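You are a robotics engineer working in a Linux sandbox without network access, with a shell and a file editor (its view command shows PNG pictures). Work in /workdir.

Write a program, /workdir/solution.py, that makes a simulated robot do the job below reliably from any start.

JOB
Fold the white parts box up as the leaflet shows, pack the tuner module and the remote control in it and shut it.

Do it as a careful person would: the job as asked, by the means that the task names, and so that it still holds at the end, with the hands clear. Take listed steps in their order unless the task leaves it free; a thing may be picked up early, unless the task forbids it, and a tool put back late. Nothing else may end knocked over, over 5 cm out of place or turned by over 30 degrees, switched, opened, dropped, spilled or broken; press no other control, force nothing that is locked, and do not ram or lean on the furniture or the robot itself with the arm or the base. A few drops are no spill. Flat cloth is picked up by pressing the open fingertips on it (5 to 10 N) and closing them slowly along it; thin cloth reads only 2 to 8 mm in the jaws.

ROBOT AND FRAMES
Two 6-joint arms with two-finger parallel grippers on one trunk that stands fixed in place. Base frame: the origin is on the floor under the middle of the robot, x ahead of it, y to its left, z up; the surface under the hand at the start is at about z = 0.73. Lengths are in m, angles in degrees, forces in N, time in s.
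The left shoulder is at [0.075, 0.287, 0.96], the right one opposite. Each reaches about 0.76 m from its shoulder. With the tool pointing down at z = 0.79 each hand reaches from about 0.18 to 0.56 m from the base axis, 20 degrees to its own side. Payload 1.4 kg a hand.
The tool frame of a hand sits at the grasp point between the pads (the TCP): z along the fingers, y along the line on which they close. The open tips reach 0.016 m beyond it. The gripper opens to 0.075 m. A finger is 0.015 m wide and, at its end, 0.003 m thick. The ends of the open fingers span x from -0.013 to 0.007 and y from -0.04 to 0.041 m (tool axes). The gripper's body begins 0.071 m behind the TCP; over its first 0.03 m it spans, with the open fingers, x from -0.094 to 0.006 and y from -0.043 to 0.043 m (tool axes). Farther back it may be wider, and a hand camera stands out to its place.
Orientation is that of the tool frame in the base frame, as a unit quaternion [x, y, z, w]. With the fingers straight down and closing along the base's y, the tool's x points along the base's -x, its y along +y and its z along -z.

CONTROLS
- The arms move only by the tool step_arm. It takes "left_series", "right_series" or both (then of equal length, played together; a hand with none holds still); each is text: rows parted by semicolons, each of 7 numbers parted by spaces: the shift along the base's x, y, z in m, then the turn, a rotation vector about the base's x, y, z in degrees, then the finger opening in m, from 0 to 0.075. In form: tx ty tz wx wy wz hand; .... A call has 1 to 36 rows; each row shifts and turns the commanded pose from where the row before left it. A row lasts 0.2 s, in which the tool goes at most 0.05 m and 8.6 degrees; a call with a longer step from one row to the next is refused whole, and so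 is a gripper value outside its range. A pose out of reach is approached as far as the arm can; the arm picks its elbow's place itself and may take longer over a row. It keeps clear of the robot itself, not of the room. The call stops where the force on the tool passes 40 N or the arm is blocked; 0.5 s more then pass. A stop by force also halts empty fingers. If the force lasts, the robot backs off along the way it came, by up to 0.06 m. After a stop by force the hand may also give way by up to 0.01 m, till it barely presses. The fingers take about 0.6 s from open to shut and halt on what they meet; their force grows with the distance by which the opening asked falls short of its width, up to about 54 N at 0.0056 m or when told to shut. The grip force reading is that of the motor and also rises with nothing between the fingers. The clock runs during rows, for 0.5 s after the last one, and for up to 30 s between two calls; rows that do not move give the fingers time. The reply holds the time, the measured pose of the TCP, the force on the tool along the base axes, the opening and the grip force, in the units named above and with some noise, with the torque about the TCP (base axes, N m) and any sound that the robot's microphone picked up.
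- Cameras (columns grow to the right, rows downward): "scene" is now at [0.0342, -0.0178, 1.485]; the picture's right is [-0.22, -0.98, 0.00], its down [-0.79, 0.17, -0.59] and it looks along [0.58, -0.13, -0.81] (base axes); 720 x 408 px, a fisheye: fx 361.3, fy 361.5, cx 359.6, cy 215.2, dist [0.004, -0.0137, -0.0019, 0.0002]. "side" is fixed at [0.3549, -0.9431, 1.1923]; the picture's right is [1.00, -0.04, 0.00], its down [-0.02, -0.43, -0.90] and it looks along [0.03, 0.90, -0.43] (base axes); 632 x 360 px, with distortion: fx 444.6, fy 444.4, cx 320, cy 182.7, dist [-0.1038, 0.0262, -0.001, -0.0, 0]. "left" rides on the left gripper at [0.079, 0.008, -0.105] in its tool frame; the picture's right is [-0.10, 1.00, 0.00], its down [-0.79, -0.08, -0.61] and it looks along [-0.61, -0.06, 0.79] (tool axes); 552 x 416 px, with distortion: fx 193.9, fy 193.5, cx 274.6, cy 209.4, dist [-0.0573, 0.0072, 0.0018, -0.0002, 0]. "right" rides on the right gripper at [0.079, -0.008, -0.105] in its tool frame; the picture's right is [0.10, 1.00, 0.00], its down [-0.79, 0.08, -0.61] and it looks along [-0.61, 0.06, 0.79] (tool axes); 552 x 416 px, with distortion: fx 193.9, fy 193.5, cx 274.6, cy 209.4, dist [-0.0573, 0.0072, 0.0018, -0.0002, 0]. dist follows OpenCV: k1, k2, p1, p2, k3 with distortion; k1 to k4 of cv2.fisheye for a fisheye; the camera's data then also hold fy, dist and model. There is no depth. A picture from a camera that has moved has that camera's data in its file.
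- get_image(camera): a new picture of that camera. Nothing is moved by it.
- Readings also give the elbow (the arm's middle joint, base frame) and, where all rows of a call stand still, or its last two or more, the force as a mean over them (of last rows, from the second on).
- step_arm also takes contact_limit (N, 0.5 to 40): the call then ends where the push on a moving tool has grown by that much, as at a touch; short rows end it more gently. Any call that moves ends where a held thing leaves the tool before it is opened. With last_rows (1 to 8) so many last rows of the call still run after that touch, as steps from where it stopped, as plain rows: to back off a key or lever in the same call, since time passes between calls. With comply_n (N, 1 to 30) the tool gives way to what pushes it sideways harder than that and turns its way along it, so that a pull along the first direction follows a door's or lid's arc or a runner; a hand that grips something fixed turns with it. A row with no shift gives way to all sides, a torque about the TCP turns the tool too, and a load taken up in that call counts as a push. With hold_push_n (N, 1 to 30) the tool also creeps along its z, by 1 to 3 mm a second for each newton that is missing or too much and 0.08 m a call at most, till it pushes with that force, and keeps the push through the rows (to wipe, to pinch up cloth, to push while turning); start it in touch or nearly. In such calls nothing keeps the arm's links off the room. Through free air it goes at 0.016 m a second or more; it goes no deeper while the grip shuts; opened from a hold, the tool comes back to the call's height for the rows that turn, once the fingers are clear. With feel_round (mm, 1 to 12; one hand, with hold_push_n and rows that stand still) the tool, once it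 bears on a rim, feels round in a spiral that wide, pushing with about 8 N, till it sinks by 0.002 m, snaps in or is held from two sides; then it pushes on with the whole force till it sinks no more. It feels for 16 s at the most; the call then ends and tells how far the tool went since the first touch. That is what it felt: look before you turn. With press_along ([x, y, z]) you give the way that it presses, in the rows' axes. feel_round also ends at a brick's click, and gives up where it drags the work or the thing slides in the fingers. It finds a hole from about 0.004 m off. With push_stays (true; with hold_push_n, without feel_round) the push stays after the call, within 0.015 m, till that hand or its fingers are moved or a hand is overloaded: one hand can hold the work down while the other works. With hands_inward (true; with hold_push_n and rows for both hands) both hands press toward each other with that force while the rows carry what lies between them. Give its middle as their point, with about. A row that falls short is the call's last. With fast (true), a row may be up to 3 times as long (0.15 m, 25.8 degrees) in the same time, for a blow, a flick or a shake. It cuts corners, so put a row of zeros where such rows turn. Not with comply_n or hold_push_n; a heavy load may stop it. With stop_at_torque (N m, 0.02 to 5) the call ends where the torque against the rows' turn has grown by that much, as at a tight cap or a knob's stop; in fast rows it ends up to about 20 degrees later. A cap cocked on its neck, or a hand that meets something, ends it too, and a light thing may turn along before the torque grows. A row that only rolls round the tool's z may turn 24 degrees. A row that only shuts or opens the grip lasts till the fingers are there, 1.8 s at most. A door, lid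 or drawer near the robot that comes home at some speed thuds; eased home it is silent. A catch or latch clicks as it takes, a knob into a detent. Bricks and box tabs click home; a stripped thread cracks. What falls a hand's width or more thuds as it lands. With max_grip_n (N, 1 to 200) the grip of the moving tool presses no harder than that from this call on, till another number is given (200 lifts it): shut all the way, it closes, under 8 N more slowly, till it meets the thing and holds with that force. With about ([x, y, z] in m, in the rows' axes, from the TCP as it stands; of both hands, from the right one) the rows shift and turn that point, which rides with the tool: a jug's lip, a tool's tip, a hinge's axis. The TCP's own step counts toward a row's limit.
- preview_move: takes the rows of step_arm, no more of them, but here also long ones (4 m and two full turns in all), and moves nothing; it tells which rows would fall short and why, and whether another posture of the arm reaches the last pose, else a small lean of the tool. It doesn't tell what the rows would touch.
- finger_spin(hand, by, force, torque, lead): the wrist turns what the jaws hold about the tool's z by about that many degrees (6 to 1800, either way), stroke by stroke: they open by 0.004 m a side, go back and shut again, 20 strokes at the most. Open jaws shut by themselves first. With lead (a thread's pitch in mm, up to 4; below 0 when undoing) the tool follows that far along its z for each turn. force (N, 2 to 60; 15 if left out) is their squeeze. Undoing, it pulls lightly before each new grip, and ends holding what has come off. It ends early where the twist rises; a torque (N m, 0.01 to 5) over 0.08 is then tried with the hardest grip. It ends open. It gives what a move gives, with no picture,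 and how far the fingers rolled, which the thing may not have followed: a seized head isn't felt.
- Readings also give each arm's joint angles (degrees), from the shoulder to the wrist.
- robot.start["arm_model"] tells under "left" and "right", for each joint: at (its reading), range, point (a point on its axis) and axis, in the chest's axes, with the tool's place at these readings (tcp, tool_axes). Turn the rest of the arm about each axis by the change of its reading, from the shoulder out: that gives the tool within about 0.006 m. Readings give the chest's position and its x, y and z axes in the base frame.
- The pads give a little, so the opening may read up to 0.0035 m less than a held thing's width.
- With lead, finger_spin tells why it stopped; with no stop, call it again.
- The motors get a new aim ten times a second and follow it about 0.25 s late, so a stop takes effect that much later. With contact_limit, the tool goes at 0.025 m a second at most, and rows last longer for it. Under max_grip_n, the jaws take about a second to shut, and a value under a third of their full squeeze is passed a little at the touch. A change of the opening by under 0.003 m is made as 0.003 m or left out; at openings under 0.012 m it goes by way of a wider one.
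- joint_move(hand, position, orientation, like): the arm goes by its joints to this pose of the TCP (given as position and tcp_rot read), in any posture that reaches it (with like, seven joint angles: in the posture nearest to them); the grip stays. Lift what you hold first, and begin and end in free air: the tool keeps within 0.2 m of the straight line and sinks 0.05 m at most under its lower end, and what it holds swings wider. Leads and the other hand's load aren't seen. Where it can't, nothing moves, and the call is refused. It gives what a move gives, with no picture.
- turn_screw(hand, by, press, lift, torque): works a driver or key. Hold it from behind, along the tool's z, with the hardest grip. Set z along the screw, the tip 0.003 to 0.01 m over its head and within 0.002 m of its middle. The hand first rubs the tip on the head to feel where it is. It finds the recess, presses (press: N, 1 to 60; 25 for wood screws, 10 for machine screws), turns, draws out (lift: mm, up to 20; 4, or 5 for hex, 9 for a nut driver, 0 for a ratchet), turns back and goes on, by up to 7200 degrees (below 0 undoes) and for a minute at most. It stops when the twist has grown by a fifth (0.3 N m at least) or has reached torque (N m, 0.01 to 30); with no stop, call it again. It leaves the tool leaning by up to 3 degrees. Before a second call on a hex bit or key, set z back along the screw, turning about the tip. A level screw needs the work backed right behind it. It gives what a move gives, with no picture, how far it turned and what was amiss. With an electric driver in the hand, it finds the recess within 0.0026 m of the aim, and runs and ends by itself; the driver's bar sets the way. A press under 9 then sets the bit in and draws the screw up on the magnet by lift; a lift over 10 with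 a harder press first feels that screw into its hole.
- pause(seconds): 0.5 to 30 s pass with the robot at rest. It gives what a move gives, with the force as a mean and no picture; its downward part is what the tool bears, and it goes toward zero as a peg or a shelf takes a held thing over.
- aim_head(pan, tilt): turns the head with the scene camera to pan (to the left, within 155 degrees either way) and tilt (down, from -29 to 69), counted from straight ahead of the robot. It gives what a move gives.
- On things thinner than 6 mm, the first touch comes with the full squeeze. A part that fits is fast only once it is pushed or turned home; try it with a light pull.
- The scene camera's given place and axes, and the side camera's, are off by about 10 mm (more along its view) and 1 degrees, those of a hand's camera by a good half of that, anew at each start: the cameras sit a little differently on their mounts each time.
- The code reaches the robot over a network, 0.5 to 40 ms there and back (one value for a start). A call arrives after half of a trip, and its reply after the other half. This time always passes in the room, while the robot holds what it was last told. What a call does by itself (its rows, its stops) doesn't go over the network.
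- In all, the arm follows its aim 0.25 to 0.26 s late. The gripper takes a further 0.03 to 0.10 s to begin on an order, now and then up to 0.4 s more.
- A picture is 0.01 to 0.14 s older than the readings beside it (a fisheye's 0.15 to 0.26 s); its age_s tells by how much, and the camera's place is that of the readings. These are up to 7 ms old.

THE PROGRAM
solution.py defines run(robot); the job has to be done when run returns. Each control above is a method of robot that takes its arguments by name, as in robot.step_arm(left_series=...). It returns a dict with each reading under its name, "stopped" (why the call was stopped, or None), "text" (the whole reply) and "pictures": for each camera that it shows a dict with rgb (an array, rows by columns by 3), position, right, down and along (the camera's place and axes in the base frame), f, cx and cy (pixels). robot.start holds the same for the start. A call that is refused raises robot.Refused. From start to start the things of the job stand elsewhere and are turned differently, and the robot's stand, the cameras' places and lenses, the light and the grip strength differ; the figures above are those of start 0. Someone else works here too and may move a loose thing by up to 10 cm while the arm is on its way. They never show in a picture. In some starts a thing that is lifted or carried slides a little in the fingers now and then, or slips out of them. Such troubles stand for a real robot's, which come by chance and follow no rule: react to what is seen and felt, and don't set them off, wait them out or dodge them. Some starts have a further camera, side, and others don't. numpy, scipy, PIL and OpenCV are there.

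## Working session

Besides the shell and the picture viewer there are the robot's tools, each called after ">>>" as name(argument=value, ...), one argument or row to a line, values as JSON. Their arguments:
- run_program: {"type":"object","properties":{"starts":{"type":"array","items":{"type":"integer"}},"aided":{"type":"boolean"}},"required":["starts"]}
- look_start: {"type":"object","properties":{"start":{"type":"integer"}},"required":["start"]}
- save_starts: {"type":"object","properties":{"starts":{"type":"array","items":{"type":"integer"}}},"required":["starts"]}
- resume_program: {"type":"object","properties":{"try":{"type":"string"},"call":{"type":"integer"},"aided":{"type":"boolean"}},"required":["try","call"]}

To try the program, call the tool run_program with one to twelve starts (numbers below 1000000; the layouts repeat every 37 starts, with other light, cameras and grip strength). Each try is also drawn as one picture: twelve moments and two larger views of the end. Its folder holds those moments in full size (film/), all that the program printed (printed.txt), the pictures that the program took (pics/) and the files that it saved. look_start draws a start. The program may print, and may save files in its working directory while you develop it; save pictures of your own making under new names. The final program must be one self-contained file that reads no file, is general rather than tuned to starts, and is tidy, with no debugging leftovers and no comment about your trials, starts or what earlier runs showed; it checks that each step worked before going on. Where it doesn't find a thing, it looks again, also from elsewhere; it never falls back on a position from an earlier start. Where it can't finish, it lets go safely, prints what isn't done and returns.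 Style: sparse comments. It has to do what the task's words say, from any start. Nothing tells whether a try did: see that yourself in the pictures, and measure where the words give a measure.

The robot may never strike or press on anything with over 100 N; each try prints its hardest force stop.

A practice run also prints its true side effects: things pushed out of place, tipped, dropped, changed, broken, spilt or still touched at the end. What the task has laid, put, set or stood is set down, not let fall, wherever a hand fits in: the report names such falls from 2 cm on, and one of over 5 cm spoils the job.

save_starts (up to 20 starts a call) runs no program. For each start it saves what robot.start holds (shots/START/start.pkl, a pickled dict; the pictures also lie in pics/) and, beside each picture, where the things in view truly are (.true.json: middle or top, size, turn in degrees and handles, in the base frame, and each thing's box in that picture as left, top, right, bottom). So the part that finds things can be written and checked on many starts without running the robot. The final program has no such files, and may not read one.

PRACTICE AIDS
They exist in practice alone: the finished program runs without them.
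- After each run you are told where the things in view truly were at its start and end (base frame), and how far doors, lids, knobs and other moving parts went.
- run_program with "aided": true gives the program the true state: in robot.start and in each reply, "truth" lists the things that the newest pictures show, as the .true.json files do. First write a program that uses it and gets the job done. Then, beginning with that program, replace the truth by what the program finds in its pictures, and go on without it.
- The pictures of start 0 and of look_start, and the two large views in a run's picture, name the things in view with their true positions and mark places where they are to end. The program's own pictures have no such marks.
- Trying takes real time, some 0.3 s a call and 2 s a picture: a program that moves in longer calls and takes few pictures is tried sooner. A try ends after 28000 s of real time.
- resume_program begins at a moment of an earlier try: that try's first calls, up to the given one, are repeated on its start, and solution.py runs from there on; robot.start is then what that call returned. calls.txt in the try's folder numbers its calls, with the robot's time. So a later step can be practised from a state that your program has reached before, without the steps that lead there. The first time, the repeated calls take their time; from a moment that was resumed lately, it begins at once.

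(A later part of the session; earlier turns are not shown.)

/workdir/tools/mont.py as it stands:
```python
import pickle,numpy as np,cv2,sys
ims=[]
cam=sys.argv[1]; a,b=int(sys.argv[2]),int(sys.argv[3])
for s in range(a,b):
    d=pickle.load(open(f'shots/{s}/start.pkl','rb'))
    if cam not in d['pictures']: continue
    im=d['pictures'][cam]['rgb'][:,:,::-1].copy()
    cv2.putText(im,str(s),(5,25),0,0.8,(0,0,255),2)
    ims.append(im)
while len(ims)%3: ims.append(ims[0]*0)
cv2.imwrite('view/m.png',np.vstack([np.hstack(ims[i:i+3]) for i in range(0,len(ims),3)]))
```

View /workdir/view/m.png

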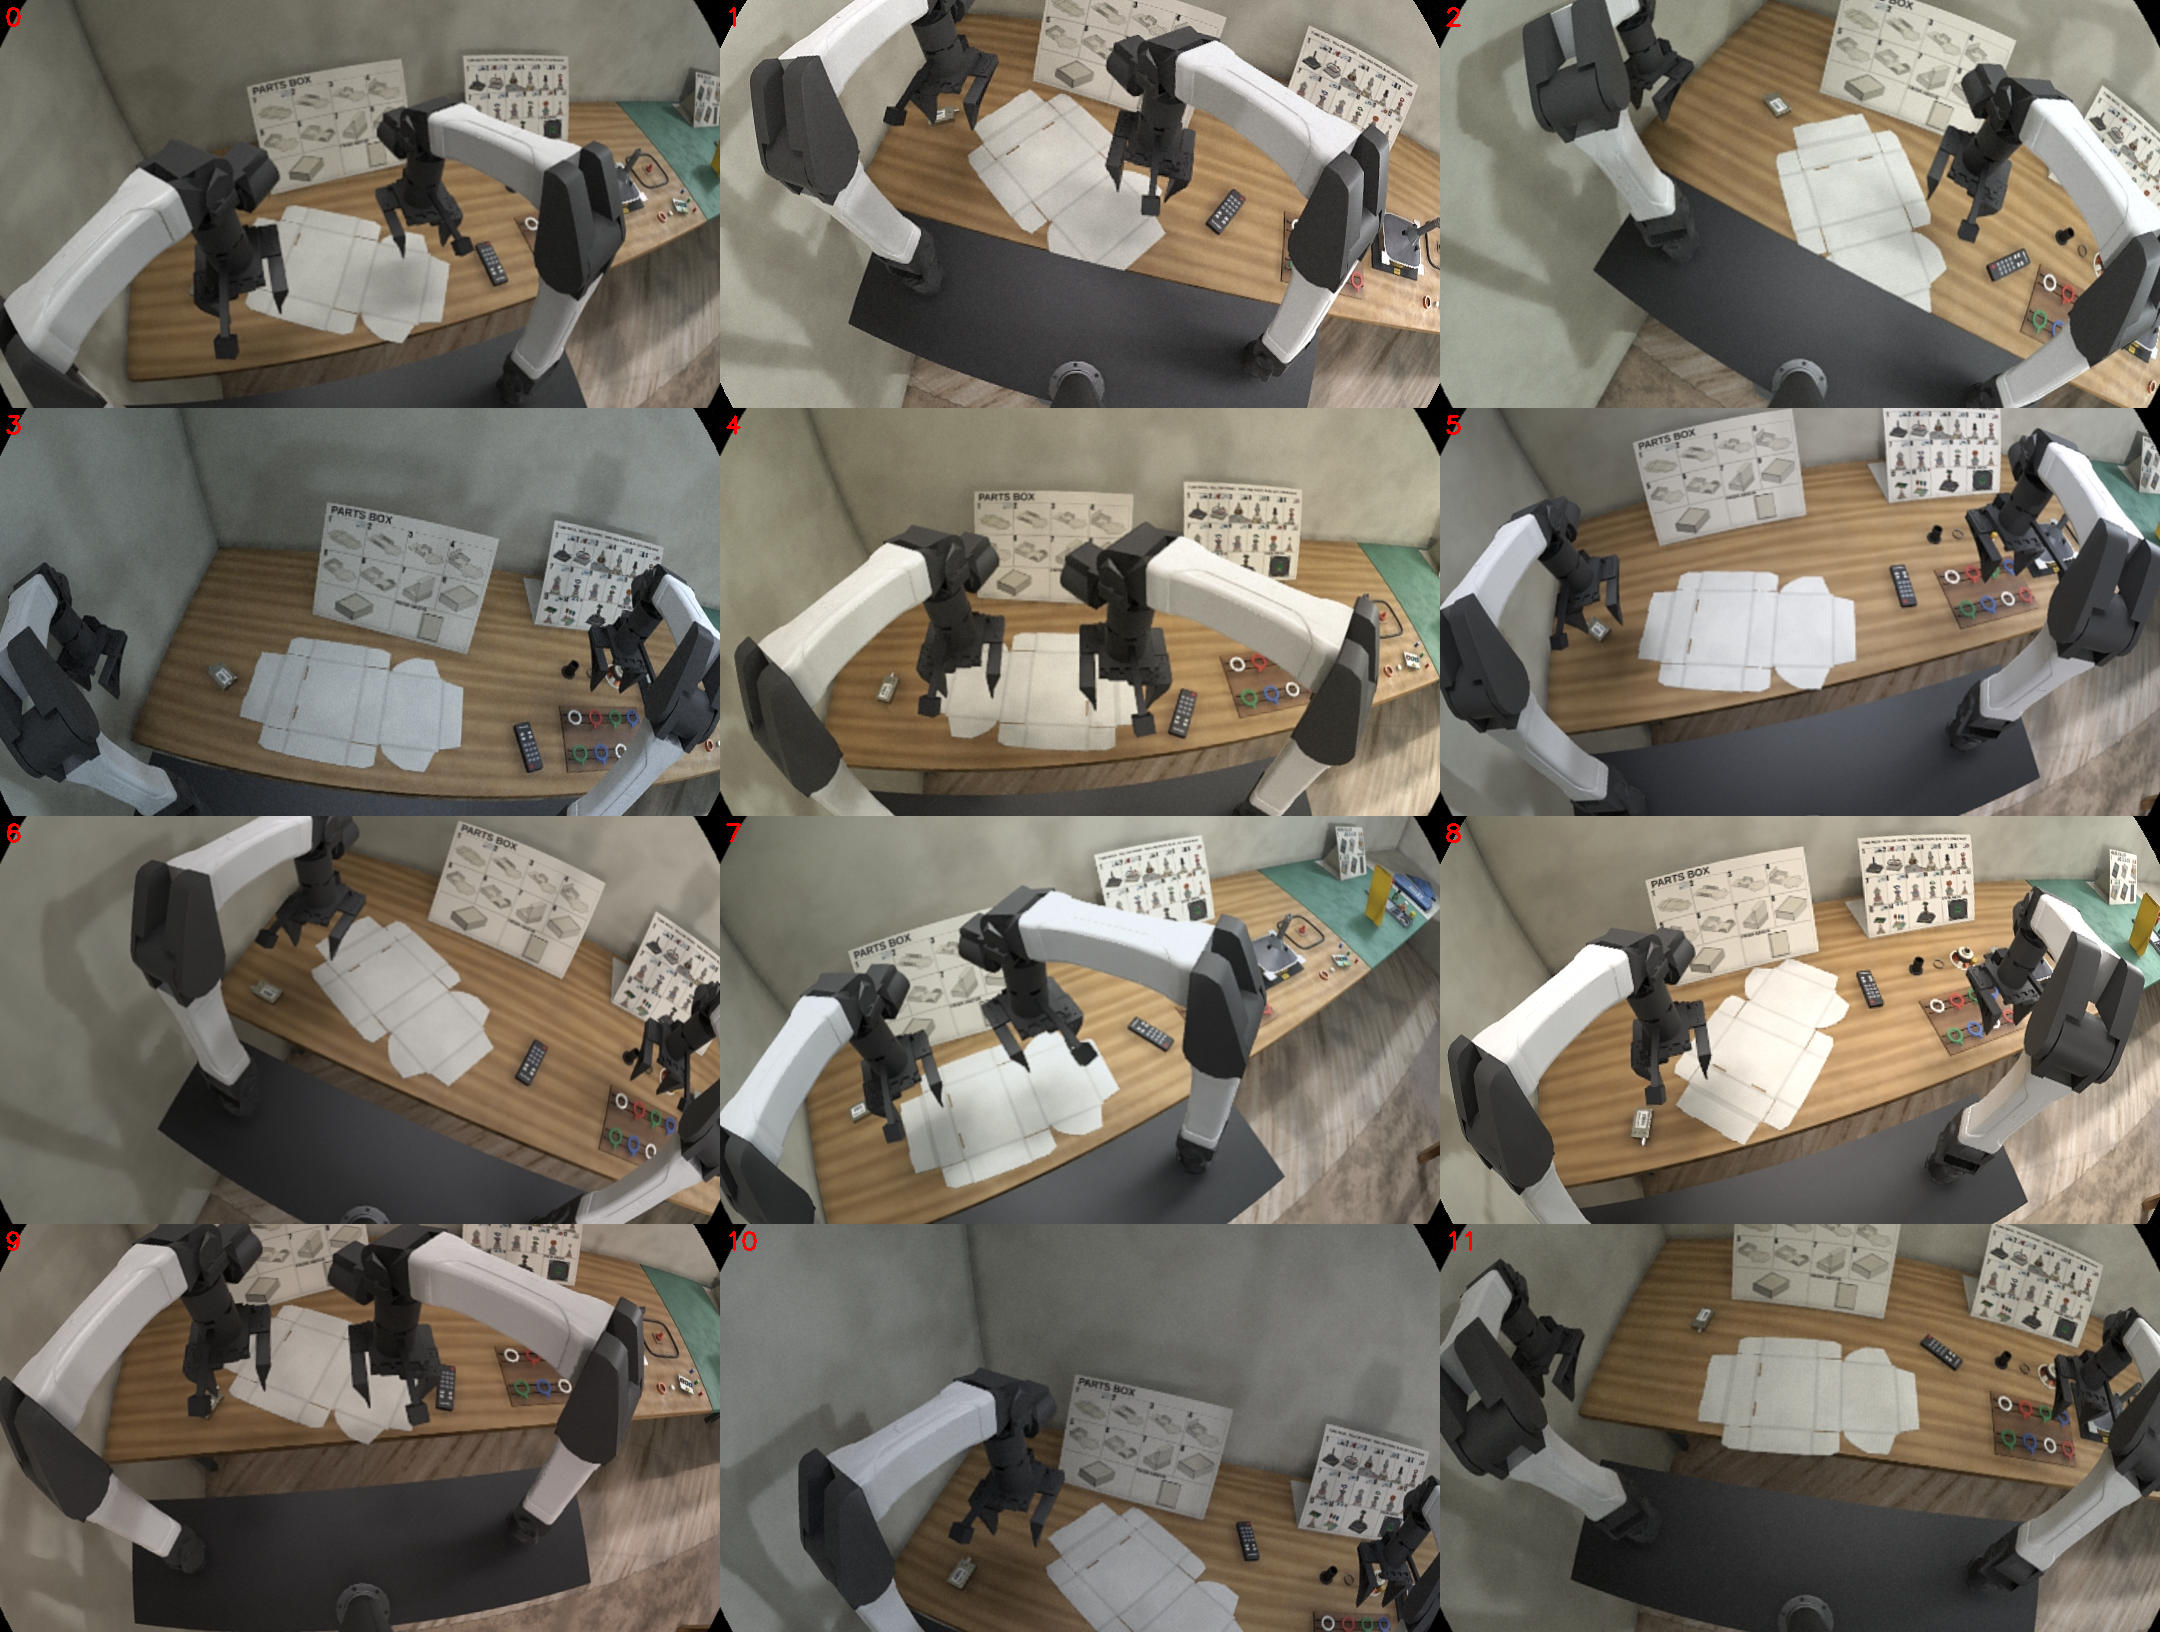

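```bash
cd /workdir; python3 - <<'E'
import pickle,numpy as np,cv2
d=pickle.load(open('shots/3/start.pkl','rb'))
im=d['pictures']['scene']['rgb'][:,:,::-1]
a=cv2.resize(im[85:255,300:510],None,fx=6,fy=6,interpolation=cv2.INTER_CUBIC)
cv2.imwrite('view/a.png',a)
a=cv2.resize(im[215:380,220:480],None,fx=5,fy=5,interpolation=cv2.INTER_CUBIC)
cv2.imwrite('view/b.png',a)
E
python3 tools/mont.py side 0 12
```

```text
(no output)
```

View /workdir/view/a.png

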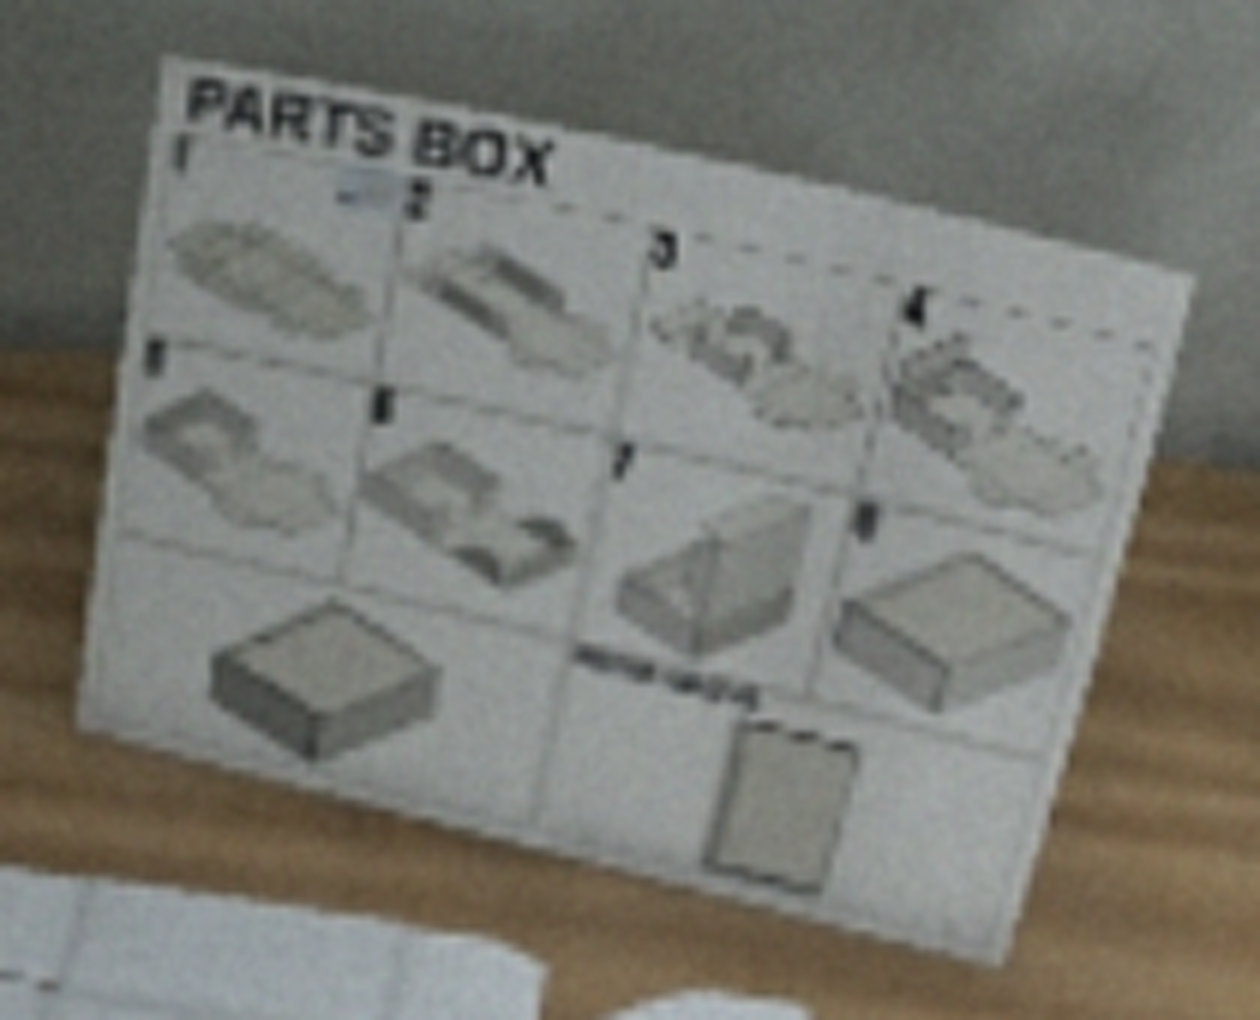

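View /workdir/view/b.png

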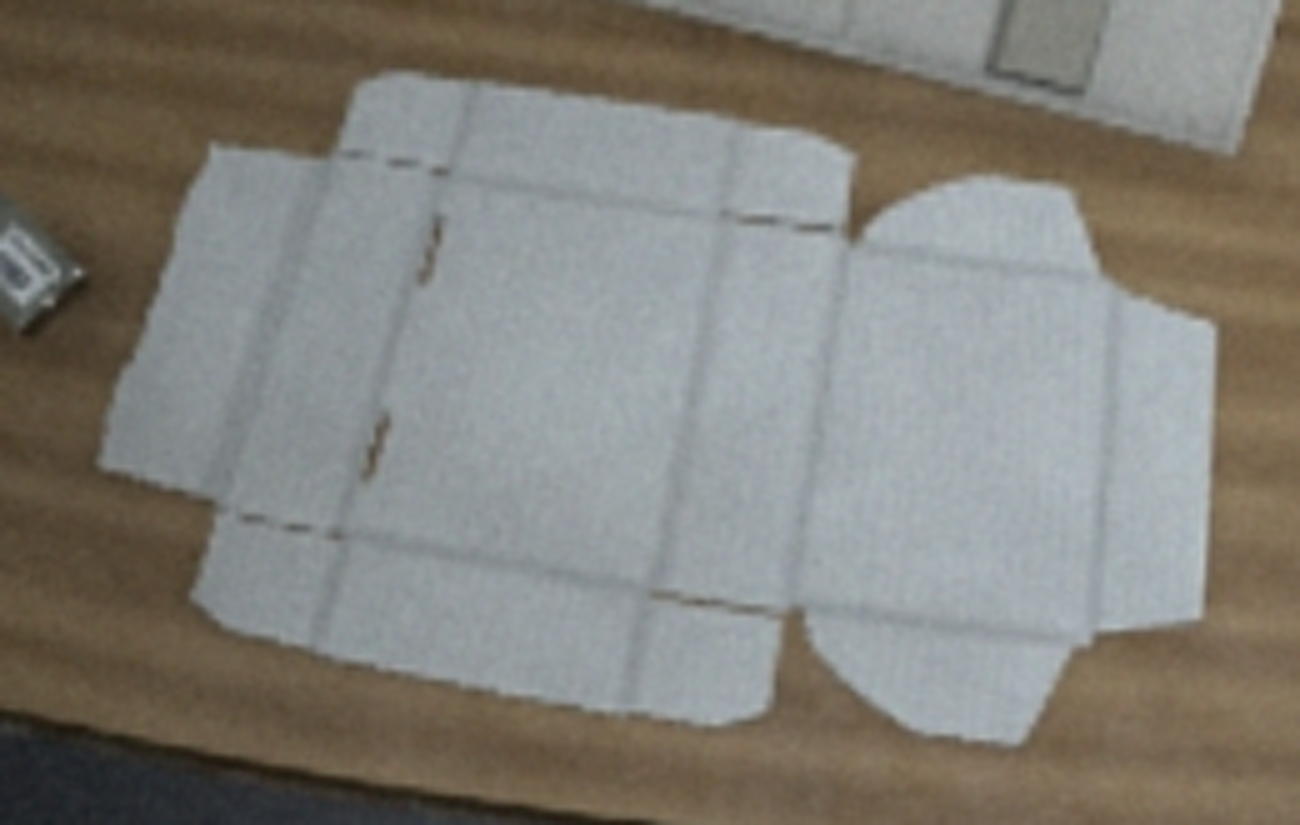

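```bash
cd /workdir; cat > solution.py <<'E'
import numpy as np, os, json, pickle
from scipy.spatial.transform import Rotation as Rot

DOWN=np.array([[-1,0,0],[0,1,0],[0,0,-1.]])
def run(robot):
    print(os.getcwd(), os.listdir('.'), [a for a in dir(robot) if not a.startswith('_')])
    r=robot.start
    print(json.dumps(r.get('truth'))[:6000])
    cmd={h:[np.array(r[h+'_position']),Rot.from_quat(r[h+'_tcp_rot'])] for h in('left','right')}
    def go(h,p,R,g=0.075):
        p0,R0=cmd[h]; R=Rot.from_matrix(R); p=np.array(p)
        w=(R*R0.inv()).as_rotvec(degrees=True); d=p-p0
        n=int(max(1,np.ceil(np.linalg.norm(d)/0.03),np.ceil(np.linalg.norm(w)/7)))
        s=';'.join(['%.5f %.5f %.5f %.3f %.3f %.3f %.4f'%(*(d/n),*(w/n),g)]*n)
        r=robot.step_arm(**{h+'_series':s}); cmd[h]=[p,R]
        print(h,'cmd',p,'got',r[h+'_position'],'rot err',np.round((Rot.from_quat(r[h+'_tcp_rot'])*R.inv()).as_rotvec(degrees=True),2),r['stopped'],r['time'],list(r['pictures']))
        return r
    def Ry(a): return Rot.from_euler('y',a,degrees=True).as_matrix()
    r=go('left',[0.3,0.4,1.0],DOWN); print(r['text'])
    r=go('right',[0.45,-0.0,0.95],DOWN); print(r['text'])
    r=robot.get_image(camera='right'); print(r['text'],r.keys())
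    for p in ([0.62,0.12,0.92],[0.64,0.02,0.92],[0.62,-0.08,0.92]):
        r=go('right',p,Ry(-25)@DOWN)
        r=robot.get_image(camera='right')
    r=go('right',[0.45,-0.0,0.90],DOWN)
    r=robot.get_image(camera='right')
    print(json.dumps(r.get('truth'))[:6000])
    r=go('right',[0.35,-0.3,1.0],DOWN)
    r=robot.aim_head(pan=10,tilt=55)
    r=robot.get_image(camera='scene')
    print(r['text'])
    r=robot.pause(seconds=1); print(r['text'])
    r=robot.preview_move(right_series='0.5 0 0 0 0 0 0.075'); print(r)
E
```

```text
(no output)
```

>>> run_program(
  starts=[3],
  aided=true,
)

```text
start 3: the program ran to its end; ended at 15 s after 16 calls; force stops 0; side effects: none; picture: runs/003_start3/film.png
truly, at the start (base frame, m): white parts box middle [0.401, 0.124, 0.731], turned 177.0 degrees; tuner module middle [0.42, 0.398, 0.738], turned 146.0 degrees; white parts box inside top [0.401, 0.122, 0.733], turned 177.0 degrees; remote control middle [0.313, -0.347, 0.738], turned 104.0 degrees; spacer ring middle [0.388, -0.485, 0.745], turned -90.0 degrees; green magnet ring middle [0.288, -0.486, 0.745], turned -78.0 degrees; red magnet ring middle [0.383, -0.55, 0.745], turned -105.0 degrees; blue magnet ring middle [0.288, -0.552, 0.745], turned -78.0 degrees; ring board middle [0.338, -0.585, 0.737], turned -90.0 degrees; green magnet ring middle [0.383, -0.618, 0.745], turned -105.0 degrees; magnet carrier middle [0.528, -0.5, 0.751], turned -90.0 degrees; spacer ring middle [0.293, -0.619, 0.745], turned -90.0 degrees; yoke clamp middle [0.528, -0.58, 0.734], turned -90.0 degrees; blue magnet ring middle [0.383, -0.684, 0.745], turned -105.0 degrees; red magnet ring middle [0.288, -0.686, 0.745], turned -78.0 degrees;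 deflection yoke middle [0.523, -0.67, 0.753], turned -55.0 degrees
truly, at the end (base frame, m): white parts box middle [0.401, 0.124, 0.731], turned 177.0 degrees; tuner module middle [0.42, 0.398, 0.738], turned 146.0 degrees; white parts box inside top [0.401, 0.122, 0.733], turned 177.0 degrees; remote control middle [0.313, -0.347, 0.738], turned 104.0 degrees; green magnet ring middle [0.288, -0.486, 0.745], turned -78.0 degrees; spacer ring middle [0.388, -0.485, 0.745], turned -90.0 degrees; blue magnet ring middle [0.288, -0.552, 0.745], turned -78.0 degrees; white parts box inner wall middle [0.41, 0.289, 0.731], turned to -0.0 degrees (shut 90.0, open 0.0); white parts box right front ear middle [0.281, 0.228, 0.731], turned to -0.0 degrees (shut 90.0, open 0.0); white parts box wall top middle [0.409, 0.257, 0.731], turned to -0.0 degrees (shut 90.0, open 0.0); white parts box lid flap middle [0.386, -0.163, 0.731], turned to -0.0 degrees (shut 90.0, open 0.0); red magnet ring middle [0.383, -0.55, 0.745], turned -105.0 degrees; white parts box front wall middle [0.407, 0.225, 0.731], turned to -0.0 degrees (shut 90.0, open 0.0); ring board middle [0.338, -0.585, 0.737], turned -90.0 degrees; spacer ring middle [0.293, -0.619, 0.745], turned -90.0 degrees; white parts box right lid wing middle [0.277, -0.069, 0.731], turned to 0.0 degrees (shut 90.0, open 0.0)
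truly, parts that move: white parts box inner wall turns from 90 (shut) to 0 (open) degrees: -0 at the start, -0 to -0 on the way, -0 at the end; white parts box lid turns from 90 (shut) to 0 (open) degrees: -0 at the start, -0 to -0 on the way, -0 at the end; white parts box left lid wing turns from 90 (shut) to 0 (open) degrees: 0 at the start, 0 to 0 on the way, 0 at the end; white parts box lid flap turns from 90 (shut) to 0 (open) degrees: -0 at the start, -0 to -0 on the way, -0 at the end; white parts box back wall turns from 90 (shut) to 0 (open) degrees: -0 at the start, -0 to -0 on the way, -0 at the end; white parts box left back ear turns from 90 (shut) to 0 (open) degrees: 0 at the start, 0 to 0 on the way, 0 at the end; white parts box right lid wing turns from 90 (shut) to 0 (open) degrees: 0 at the start, 0 to 0 on the way, 0 at the end; white parts box right back ear turns from 90 (shut) to 0 (open) degrees: 0 at the start, 0 to 0 on the way, 0 at the end
, 0.084, 0.017], 'yaw': 146.0, 'tilt': 0, 'foot_top_z': [0.73, 0.747]}, {'name': 'white parts box inside', 'top': [0.401, 0.122, 0.733], 'size': [0.166, 0.106], 'yaw': 177.0}, {'name': 'remote control', 'centre': [0.313, -0.347, 0.738], 'size': [0.042, 0.12, 0.016], 'yaw': 104.0, 'tilt': 0, 'foot_top_z': [0.73, 0.746]}, {'name': 'green magnet ring', 'centre': [0.288, -0.486, 0.745], 'size': [0.043, 0.054, 0.003], 'yaw': -78.0, 'tilt': 0, 'foot_top_z': [0.744, 0.747]}, {'name': 'spacer ring', 'centre': [0.388, -0.485, 0.745], 'size': [0.04, 0.04, 0.003], 'yaw': -90.0, 'tilt': 0, 'foot_top_z': [0.744, 0.747]}, {'name': 'blue magnet ring', 'centre': [0.288, -0.552, 0.745], 'size': [0.043, 0.054, 0.003], 'yaw': -78.0, 'tilt': 0, 'foot_top_z': [0.744, 0.747]}, {'name': 'white parts box inner wall', 'centre':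 [0.41, 0.289, 0.731], 'handles': [[0.411, 0.31, 0.731]], 'moves': 'turns', 'axis': [1.0, -0.05, 0.0], 'pivot': [0.409, 0.26, 0.731], 'now': -0.0, 'shut_open': [90.0, 0.0]}, {'name': 'white parts box right front ear', 'centre': [0.281, 0.228, 0.731], 'handles': [[0.287, 0.251, 0.731]], 'moves': 'turns', 'axis': [1.0, -0.05, 0.0], 'pivot': [0.279, 0.199, 0.731], 'now': -0.0, 'shut_open': [90.0, 0.0]}, {'name': 'white parts box wall top', 'centre': [0.409, 0.257, 0.731], 'moves': 'turns', 'axis': [1.0, -0.05, 0.0], 'pivot': [0.408, 0.254, 0.731], 'now': -0.0, 'shut_open': [90.0, 0.0]}, {'name': 'white parts box lid flap', 'centre': [0.386, -0.163, 0.731], 'handles': [[0.385, -0.18, 0.731]], 'moves': 'turns', 'axis': [-1.0, 0.05, 0.0], 'pivot': [0.387, -0.138, 0.731], 'now': -0.0, 'shut_open': [90.0, 0.0]}, {'name': 'red magnet ring', 'centre': [0.383, -0.55, 0.745], 'size': [0.043, 0.054, 0.003], 'yaw': -105.0, 'tilt': 0, 'foot_top_z': [0.744, 0.747]}, {'name': 'white parts box front wall', 'centre': [0.407, 0.225, 0.731], 'moves': 'turns', 'axis': [1.0, -0.05, 0.0], 'pivot': [0.405, 0.196, 0.731], 'now': -0.0, 'shut_open': [90.0, 0.0]}, {'name': 'ring board', 'centre': [0.338, -0.585, 0.737], 'size': [0.27, 0.176, 0.014], 'yaw': -90.0, 'tilt': 0, 'foot_top_z': [0.73, 0.744]}, {'name': 'spacer ring', 'centre': [0.293, -0.619, 0.745], 'size': [0.04, 0.04, 0.003], 'yaw': -90.0, 'tilt': 0, 'foot_top_z': [0.744, 0.747]}, {'name': 'white parts box right lid wing', 'centre': [0.277, -0.069, 0.731], 'handles': [[0.256, -0.082, 0.731]], 'moves': 'turns', 'axis': [0.05, 1.0, 0.0], 'pivot': [0.299, -0.067, 0.731], 'now': 0.0, 'shut_open': [90.0, 0.0]}], 'pictures': {}}
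```

```bash
cd /workdir; ls -R runs/003_start3; cat runs/003_start3/calls.txt; cut -c1-700 runs/003_start3/printed.txt | head -120
```

```text
runs/003_start3:
calls.txt
film
film.png
pics
printed.txt
solution.py

runs/003_start3/film:
00_0s.png
01_0s.png
02_6s.png
03_6s.png
04_6s.png
05_12s.png
06_12s.png
07_13s.png
08_13s.png
09_13s.png
10_15s.png
11_15s.png

runs/003_start3/pics:
000_left.json
000_left.png
000_right.json
000_right.png
000_scene.json
000_scene.png
000_side.json
000_side.png
003_right.json
003_right.png
006_right.json
006_right.png
008_right.json
008_right.png
010_right.json
010_right.png
012_right.json
012_right.png
016_scene.json
016_scene.png
1 1.6 s step_arm
2 4.7 s step_arm
3 4.8 s get_image
4 5.5 s step_arm
5 5.5 s get_image
6 6.9 s step_arm
7 6.9 s get_image
8 8.3 s step_arm
9 8.3 s get_image
10 10.2 s step_arm
11 10.3 s get_image
12 12.0 s step_arm
13 13.1 s aim_head
14 13.1 s get_image
15 14.7 s pause
16 14.7 s preview_move
/workdir/runs/003_start3 ['.link', 'solution.py', 'printed.txt', 'pics'] ['Refused', 'start']
[{"name": "white parts box", "centre": [0.401, 0.124, 0.731], "size": [0.193, 0.143, 0.003], "yaw": 177.0, "tilt": 0, "foot_top_z": [0.73, 0.733]}, {"name": "tuner module", "centre": [0.42, 0.398, 0.738], "size": [0.042, 0.084, 0.017], "yaw": 146.0, "tilt": 0, "foot_top_z": [0.73, 0.747]}, {"name": "white parts box inside", "top": [0.401, 0.122, 0.733], "size": [0.166, 0.106], "yaw": 177.0}, {"name": "remote control", "centre": [0.313, -0.347, 0.738], "size": [0.042, 0.12, 0.016], "yaw": 104.0, "tilt": 0, "foot_top_z": [0.73, 0.746]}, {"name": "spacer ring", "centre": [0.388, -0.485, 0.745], "size": [0.04, 0.04, 0.003], "yaw": -90.0, "tilt": 0, "foot_top_z": [0.744, 0.747]}, {"name": "green 
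left cmd [0.3 0.4 1. ] got [0.2994, 0.4031, 0.9988] rot err [ 0.46  0.11 -0.11] None 1.6 []
time: 1.6
left_position: [0.2994, 0.4031, 0.9988]
left_tcp_rot: [0.001, 1.0, 0.004, -0.001]
left_force: [-3.3, -0.2, -1.6]
left_torque: [0.05, -0.02, -0.09]
left_grip_width: 0.075
left_grip_force: 0.1
left_joint angles: [-19.8, 6.4, 0.0, 93.5, 80.0, 90.4, -19.9]
left_elbow: [0.1071, 0.317, 1.2218]
right_position: [0.3676, -0.4622, 0.9393]
right_tcp_rot: [0.002, 1.0, -0.008, 0.003]
right_force: [-0.1, 0.0, -0.6]
right_torque: [0.0, 0.0, -0.01]
right_grip_width: 0.075
right_grip_force: 0.0
right_joint angles: [-24.5, 25.3, 0.0, 82.8, 71.2, 90.7, -24.3]
right_elbow: [0.1811, -0.355, 1.1991]
left joints allow a turn about the tool's z of: [100.0, -140.0]
chest position: [0.0, -0.0, 0.9599]
chest axes: [[1.0, 0.0, 0.0], [0.0, 1.0, 0.0], [0.0, 0.0, 1.0]]
head pan, tilt: [6.3, 52.0]
right cmd [ 0.45 -0.    0.95] got [0.4403, -0.0906, 0.9488] rot err [ 1.49 -2.18 -0.11] None 4.7 []
time: 4.7
left_position: [0.2996, 0.403, 0.9989]
left_tcp_rot: [0.002, 1.0, 0.004, 0.0]
left_force: [-2.0, 0.3, -1.0]
left_torque: [0.04, 0.05, -0.06]
left_grip_width: 0.075
left_grip_force: 0.1
left_joint angles: [-19.8, 6.4, 0.0, 93.5, 80.0, 90.3, -19.9]
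left_elbow: [0.106, 0.3168, 1.2219]
right_position: [0.4403, -0.0906, 0.9488]
right_tcp_rot: [0.001, 1.0, 0.013, 0.019]
right_force: [-10.5, -5.4, -3.9]
right_torque: [0.18, -0.23, 0.06]
right_grip_width: 0.075
right_grip_force: 0.1
right_joint angles: [26.1, 47.9, 0.0, 43.6, 85.9, 89.6, 26.2]
right_elbow: [0.254, -0.2049, 1.1369]
right hand out of reach, approached as far as the arm can: row 13 (row 13: joint 4 at its end (1 is at the shoulder); short by 0.006 m and 0.0 degrees)
right joints allow a turn about the tool's z of: [90.0, -10.0]
chest position: [0.0, -0.0, 0.9599]
chest axes: [[1.0, 0.0, 0.0], [0.0, 1.0, 0.0], [0.0, 0.0, 1.0]]
head pan, tilt: [6.3, 52.0]
taken dict_keys(['stopped', 'text', 'taken', 'truth', 'pictures'])
right cmd [0.62 0.12 0.92] got [0.4564, -0.0797, 0.9454] rot err [ 1.77 19.84  0.51] None 5.5 []
right cmd [0.64 0.02 0.92] got [0.4681, -0.1822, 0.9411] rot err [-0.26 23.05 -0.41] None 6.9 []
right cmd [ 0.62 -0.08  0.92] got [0.4475, -0.2818, 0.939] rot err [-0.15 23.17 -0.39] None 8.3 []
right cmd [ 0.45 -0.    0.9 ] got [0.2779, -0.2004, 0.9202] rot err [-0.23 22.15  0.12] None 10.2 []
[{"name": "white parts box", "centre": [0.401, 0.124, 0.731], "size": [0.193, 0.143, 0.003], "yaw": 177.0, "tilt": 0, "foot_top_z": [0.73, 0.733]}, {"name": "tuner module", "centre": [0.42, 0.398, 0.738], "size": [0.042, 0.084, 0.017], "yaw": 146.0, "tilt": 0, "foot_top_z": [0.73, 0.747]}, {"name": "white parts box inside", "top": [0.401, 0.122, 0.733], "size": [0.166, 0.106], "yaw": 177.0}, {"name": "remote control", "centre": [0.313, -0.347, 0.738], "size": [0.042, 0.12, 0.016], "yaw": 104.0, "tilt": 0, "foot_top_z": [0.73, 0.746]}, {"name": "white parts box lid flap", "centre": [0.386, -0.163, 0.731], "handles": [[0.385, -0.18, 0.731]], "moves": "turns",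 "axis": [-1.0, 0.05, 0.0], "pivot"
right cmd [ 0.35 -0.3   1.  ] got [0.2319, -0.3455, 0.9682] rot err [ 0.   21.79 -0.23] None 12.0 []
taken
time: 14.7
left_position: [0.2998, 0.4027, 0.9991]
left_tcp_rot: [0.002, 1.0, 0.004, 0.0]
left_force: [-1.7, -0.7, -1.1]
left_mean force: [-2.23, 0.08, -1.39]
left_torque: [0.07, -0.03, -0.04]
left_grip_width: 0.075
left_grip_force: 0.0
left_joint angles: [-19.7, 6.4, 0.0, 93.4, 80.0, 90.3, -19.9]
left_elbow: [0.107, 0.3171, 1.2221]
right_position: [0.2318, -0.3455, 0.9682]
right_tcp_rot: [0.003, 0.982, 0.0, -0.19]
right_force: [3.9, 0.1, 0.1]
right_mean force: [3.35, -0.09, 0.29]
right_torque: [0.01, -0.07, -0.01]
right_grip_width: 0.075
right_grip_force: 0.0
right_joint angles: [-9.5, 8.2, 0.0, 106.2, 87.2, 93.4, -8.5]
right_elbow: [0.1169, -0.309, 1.221]
chest position: [0.0, -0.0, 0.9599]
chest axes: [[1.0, 0.0, 0.0], [0.0, 1.0, 0.0], [0.0, 0.0, 1.0]]
head pan, tilt: [10.0, 55.0]
{'stopped': None, 'text': 'right hand would fall short: row 1 (row 1: joint 4 at its end (1 is at the shoulder); short by 0.49 m and 0.0 degrees; no clear posture reaches the last pose from here)', 'right hand would fall short': 'row 1 (row 1: joint 4 at its end (1 is at the shoulder); short by 0.49 m and 0.0 degrees; no clear posture reaches the last pose from here)', 'truth': [{'name': 'white parts box', 'centre': [0.401, 0.124, 0.731], 'size': [0.193, 0.143, 0.003], 'yaw': 177.0, 'tilt': 0, 'foot_top_z': [0.73, 0.733]}, {'name': 'tuner module', 'centre': [0.42, 0.398, 0.738], 'size': [0.042, 0.084, 0.017], 'yaw': 146.0, 'tilt': 0, 'foot_top_z': [0.73, 0.747]}, {'name': 'white parts box in
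```

View /workdir/runs/003_start3/film.png

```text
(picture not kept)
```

```bash
cd /workdir; mkdir -p dev; cat > dev/kin.py <<'E'
import numpy as np
from scipy.spatial.transform import Rotation as Rot
def Rx(a):
    c,s=np.cos(np.radians(a)),np.sin(np.radians(a)); return np.array([[1,0,0],[0,c,-s],[0,s,c]])
def Ry(a):
    c,s=np.cos(np.radians(a)),np.sin(np.radians(a)); return np.array([[c,0,s],[0,1,0],[-s,0,c]])
def Rz(a):
    c,s=np.cos(np.radians(a)),np.sin(np.radians(a)); return np.array([[c,-s,0],[s,c,0],[0,0,1]])
DOWN=np.diag([-1.,1,-1])
PAR=np.array([0.06,0.3,0.96,0.02,0.264,0.245,0.06,0.074,0.166,0.044,0.0])
LO=np.array([-148,-88,2,-88,2,-118.]); HI=np.array([173,118,175,88,178,118.])
def fk(h,q,P=PAR,full=False):
    s=1 if h=='right' else -1
    q=[q[0],q[1],q[3],q[4],q[5],q[6]] if len(q)==7 else q
    R=Rz(s*q[0]); p=np.array([P[0],-s*P[1],P[2]])+R@[P[3],0,0]; pts=[p]
    R=R@Ry(q[1]); p=p+R@[0,0,P[4]]; pts.append(p)
    R=R@Ry(q[2]); p=p+R@[-P[6],0,P[5]]; pts.append(p)
    R=R@Ry(q[3]); p=p+R@[0,0,P[7]]; pts.append(p); R5=R
    R=R@Rx(s*(q[4]-90))@Rz(s*q[5]); p=p+R@[P[9],P[10],P[8]]
    return (p,R,pts,R5) if full else (p,R)
def ik(h,p,R,P=PAR):
    s=1 if h=='right' else -1
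    c=np.array(p)-R@[P[9],P[10],P[8]]-[P[0],-s*P[1],P[2]]
    yaw=np.degrees(np.arctan2(c[1],c[0])); L=Rz(-yaw)@R
    b=np.degrees(np.arcsin(np.clip(-L[1,2],-1,1))); a=np.degrees(np.arctan2(L[0,2],L[2,2]))%360
    roll=np.degrees(np.arctan2(L[1,0],L[1,1]))
    r=np.hypot(c[0],c[1])-P[3]-P[7]*np.sin(np.radians(a)); z=c[2]-P[7]*np.cos(np.radians(a))
    f=np.hypot(P[5],P[6]); off=np.degrees(np.arctan2(P[6],P[5])); d=np.hypot(r,z)
    ce=(d*d-P[4]**2-f*f)/(2*P[4]*f)
    if abs(ce)>1: return None
    e=np.arccos(ce); q2=np.degrees(np.arctan2(r,z)-np.arctan2(f*np.sin(e),P[4]+f*ce)); q3=np.degrees(e)+off
    return np.array([s*yaw,q2,q3,a-q2-q3,90+s*b,s*roll])
def margin(h,p,R):
    q=ik(h,p,R)
    if q is None: return -99
    return min((q-LO).min(),(HI-q).min(),q[2]-20)
E
python3 - <<'E'
import sys; sys.path.insert(0,'/workdir/dev')
from kin import *
import pickle
from scipy.optimize import least_squares
D=[]
for s in range(37):
    d=pickle.load(open(f'/workdir/shots/{s}/start.pkl','rb'))
    for h in('left','right'):
        m=d['arm_model'][h]; D.append((h,m['at'],np.array(m['tcp'])+d['chest position'],np.array(m['tool_axes']).T,d[h+'_position'],d['chest position']))
e=np.array([fk(h,q)[0]-p for h,q,p,R,p2,c in D]); print(np.abs(e).max(0),e.mean(0))
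e=np.array([fk(h,q)[0]-p2 for h,q,p,R,p2,c in D]); print(np.abs(e).max(0),e.mean(0))
print(max(np.abs(fk(h,q)[1]-R).max() for h,q,p,R,p2,c in D))
r=least_squares(lambda P:np.concatenate([fk(h,q,P)[0]-p for h,q,p,R,p2,c in D]+[0.01*(P-PAR)]),PAR); print(r.x.round(4),np.abs(r.fun).max())
print(np.array([c for *_,c in D]).std(0))
h,q,p,R,_,_=D[0]; print(q,ik(h,p,R))
h,q,p,R,_,_=D[1]; print(q,ik(h,p,R))
P=np.array([p for h,q,p,R,p2,c in D if h=='left']); print(P.min(0),P.max(0))
P=np.array([p for h,q,p,R,p2,c in D if h=='right']); print(P.min(0),P.max(0))
E
```

```text
[0.00025149 0.00034811 0.00043893] [-1.05800500e-05  7.37338437e-06  2.77098718e-04]
[0.00037559 0.00028114 0.00054279] [2.05010311e-05 4.65625736e-05 3.02774393e-04]
0.00021870519803840862
[ 0.0616  0.3     0.9586  0.0201  0.264   0.2449  0.06    0.0731  0.1659
  0.0456 -0.    ] 0.0003493476779703464
[9.80451738e-05 1.10249071e-04 8.43485759e-05]
[40.54, 9.75, 0.0, 86.88, 83.13, 89.11, 40.21] [40.52372697  9.73490933 86.94699016 83.07877545 89.1115733  40.19662881]
[17.15, 15.15, 0.0, 95.86, 68.68, 89.47, 17.09] [17.16183347 15.15731413 95.89823674 68.63720795 89.47122296 17.11187808]
[0.2168 0.0722 0.9404] [0.384  0.5076 1.0212]
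[ 0.2408 -0.4989  0.9337] [0.3924 0.0411 1.0097]
```

```bash
cd /workdir; cat > dev/cam.py <<'E'
import numpy as np, cv2
class Cam:
    def __init__(s,pic):
        s.rgb=np.asarray(pic['rgb']) if 'rgb' in pic else None
        s.p=np.array(pic['position'],float)
        M=np.array([pic['right'],pic['down'],pic['along']],float).T
        u,_,v=np.linalg.svd(M); s.R=u@v
        s.fx,s.fy,s.cx,s.cy=pic['f'],pic.get('fy',pic['f']),pic['cx'],pic['cy']
        s.k=np.array(pic.get('dist',[0]*5),float); s.fish=pic.get('model')=='fisheye'
    def px(s,C):
        C=np.asarray(C,float); x,y,z=C[...,0],C[...,1],C[...,2]; k=s.k
        if s.fish:
            r=np.hypot(x,y)+1e-12; t=np.arctan2(r,z); t2=t*t
            d=t*(1+t2*(k[0]+t2*(k[1]+t2*(k[2]+t2*k[3]))))/r; u,v=x*d,y*d
        else:
            z=np.maximum(z,1e-4); x,y=x/z,y/z; r2=np.minimum(x*x+y*y,5.0); d=1+r2*(k[0]+r2*(k[1]+r2*k[4]))
            u=x*d+2*k[2]*x*y+k[3]*(r2+2*x*x); v=y*d+k[2]*(r2+2*y*y)+2*k[3]*x*y
        return np.stack([s.fx*u+s.cx,s.fy*v+s.cy],-1)
    def proj(s,P): return s.px((np.asarray(P,float)-s.p)@s.R)
    def dirs(s,uv):
        uv=np.asarray(uv,float).reshape(-1,1,2); K=np.array([[s.fx,0,s.cx],[0,s.fy,s.cy],[0,0,1]])
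        n=cv2.fisheye.undistortPoints(uv,K,s.k[:4]) if s.fish else cv2.undistortPointsIter(uv,K,s.k,None,None,(3,40,1e-9))
        d=np.c_[n.reshape(-1,2),np.ones(len(uv))]; return d/np.linalg.norm(d,axis=1)[:,None]
    def ray(s,uv): return s.dirs(uv)@s.R.T
    def onz(s,uv,z):
        d=s.ray(uv); return s.p+d*((z-s.p[2])/d[:,2])[:,None]
E
cat > dev/bot.py <<'E'
import numpy as np, pickle, json
from kin import *
from cam import Cam
from scipy.spatial.transform import Rotation as Rot
np.set_printoptions(precision=4,suppress=True,linewidth=200)
H=('left','right')
def rv(R): return Rot.from_matrix(R).as_rotvec(degrees=True)
def rm(w): return Rot.from_rotvec(w,degrees=True).as_matrix()
class Bot:
    def __init__(s,robot):
        s.robot=robot; s.r=robot.start; s.n=0; s.truth=s.r.get('truth')
        if 'left_position' not in s.r: s.r=robot.pause(seconds=0.5)
        s.cmd={h:s.pose(h) for h in H}; s.g={h:min(0.075,max(0,s.r[h+'_grip_width'])) for h in H}
    def pose(s,h): return np.array(s.r[h+'_position']),Rot.from_quat(s.r[h+'_tcp_rot']).as_matrix()
    def force(s,h): return np.array(s.r[h+'_force'])
    def rows(s,h,way,n):
        p,R=s.cmd[h]; out=[]
        for p1,R1,g in way:
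            out.append('%.6f %.6f %.6f %.4f %.4f %.4f %.5f'%(*(p1-p),*rv(R1@R.T),g)); p,R=p1,R1
        return ';'.join(out)
    def play(s,ways,**kw):
        n=max(len(w) for w in ways.values())
        ways={h:list(w)+[w[-1]]*(n-len(w)) for h,w in ways.items()}
        for h,w in ways.items():
            m=min(margin(h,p,R) for p,R,g in w)
            if m<0: print('!! unreachable',h,m,ik(h,*w[-1][:2]))
        for i in range(0,n,36):
            part={h:w[i:i+36] for h,w in ways.items()}
            s.r=s.robot.step_arm(**{h+'_series':s.rows(h,w,n) for h,w in part.items()},**kw)
            s.truth=s.r.get('truth',s.truth)
            extra=[l for l in s.r['text'].split('\n') if not l.startswith(('left_','right_','time','chest','head','left joints','right joints'))]
            if extra: print('   >>',extra)
            bad=s.r['stopped'] or 'out of reach' in s.r['text']
            for h,w in part.items():
                s.cmd[h]=s.pose(h) if bad else (w[-1][0],w[-1][1]); s.g[h]=w[-1][2]
            if bad: return False
        return True
    def line(s,a,b,v=0.03,w=7,n=None):
        (p0,R0,g0),(p1,R1,g1)=a,b; p1=np.array(p1,float); d=rv(R1@R0.T)
        n=n or int(max(1,np.ceil(np.linalg.norm(p1-p0)/v),np.ceil(np.linalg.norm(d)/w)))
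        return [(p0+(p1-p0)*k/n,rm(d*k/n)@R0,g1) for k in range(1,n+1)]
    def now(s,h): return (*s.cmd[h],s.g[h])
    def go(s,h,p=None,R=None,g=None,v=0.03,w=7,n=None,**kw):
        a=s.now(h); b=(a[0] if p is None else p,a[1] if R is None else R,a[2] if g is None else g)
        return s.play({h:s.line(a,b,v,w,n)},**kw)
    def by(s,h,d,**kw): return s.go(h,s.cmd[h][0]+np.array(d),**kw)
    def say(s,h,tag=''):
        p,R=s.pose(h); print(tag,h,'t',s.r['time'],'p',p,'err mm',((p-s.cmd[h][0])*1000).round(1),'deg',rv(R@s.cmd[h][1].T).round(1),'F',s.r[h+'_force'],'g',s.r[h+'_grip_width'],s.r[h+'_grip_force'])
    def pic(s,c,name=None):
        r=s.robot.get_image(camera=c); s.truth=r.get('truth',s.truth); s.n+=1
        pic=r['pictures'][c]
        pickle.dump(dict(pic=pic,cam=c,r={k:v for k,v in s.r.items() if k not in('pictures','truth')},truth=s.truth),open('p_%s.pkl'%(name or '%02d_%s'%(s.n,c)),'wb'))
        return Cam(pic)
    def angles(s):
        return {t['name'][16:]:t['now'] for t in s.truth if 'now' in t}
    def box(s):
        t=[t for t in s.truth if t['name']=='white parts box']
        return (t[0]['centre'],t[0]['yaw'],t[0]['tilt']) if t else None
E
python3 - <<'E'
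import sys; sys.path.insert(0,'/workdir/dev')
from bot import *
d=pickle.load(open('/workdir/shots/3/start.pkl','rb'))
c=Cam(d['pictures']['scene'])
print(c.onz([[313,205],[468,246]],0.73))
print(c.ray([[327,94],[499,131]]),c.p)
for y in (0.2,0.12,0.04):
  for z in (0.86,0.92):
    print(y,z,ik('left',[0.58,y,z],Ry(-40)@DOWN), margin('left',[0.58,y,z],Ry(-40)@DOWN))
E
```

```text
[[ 0.6464  0.2051  0.73  ]
 [ 0.5563 -0.2136  0.73  ]]
[[ 0.8226  0.1803 -0.5393]
 [ 0.7679 -0.2899 -0.5713]] [0.0378 0.0093 1.4876]
0.2 0.86 [12.6101 36.9846 89.6836 14.0192 98.067   9.7245] 69.68363418383693
0.2 0.92 [12.6101 32.9753 81.9339 25.7781 98.067   9.7245] 61.93390746981784
0.12 0.86 [ 21.9337  42.304   80.2856  19.5145 103.8926  17.1435] 60.28563609948739
0.12 0.92 [ 21.9337  39.0007  71.8934  31.21   103.8926  17.1435] 51.893393451961444
0.04 0.86 [ 30.1845  51.3958  63.6524  28.9973 108.8556  24.0164] 43.65244638363957
0.04 0.92 [ 30.1845  49.7439  52.938   41.3638 108.8556  24.0164] 32.93797855146336
```

```bash
cd /workdir; cat > solution.py <<'E'
import sys; sys.path.insert(0,'/workdir/dev')
from bot import *
def run(robot):
    b=Bot(robot)
    b.go('right',[0.3,-0.42,0.95],DOWN); b.say('right')
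    for p,t in (([0.55,0.2,0.97],35),([0.66,0.12,0.97],35),([0.64,0.02,0.97],35),([0.60,-0.08,0.95],35),([0.58,-0.08,0.89],30),([0.6,0.02,0.89],30),([0.62,0.12,0.89],30)):
        b.go('left',p,Rz(-12)@Ry(-t)@DOWN); b.say('left'); b.pic('left')
    for p in ([0.45,0.26,0.85],[0.45,0.12,0.85],[0.45,-0.05,0.85]):
        b.go('left',p,Ry(15)@DOWN); b.say('left'); b.pic('left')
    b.go('left',[0.36,0.05,0.85],DOWN); b.say('left')
    for g in (0.075,0.04,0.01,0):
        b.go('left',g=g); b.say('left'); b.pic('left')
    b.go('right',[0.36,-0.15,0.85],DOWN); b.say('right')
    b.pic('side'); b.pic('right'); b.pic('left')
    b.go('right',[0.36,-0.15,0.85],Rz(90)@DOWN); b.say('right')
    b.pic('side'); b.pic('right'); b.pic('left')
    b.go('left',[0.36,0.05,0.85],Rz(-90)@DOWN,g=0.075); b.say('left')
    b.pic('side'); b.pic('right'); b.pic('left')
E
```

```text
(no output)
```

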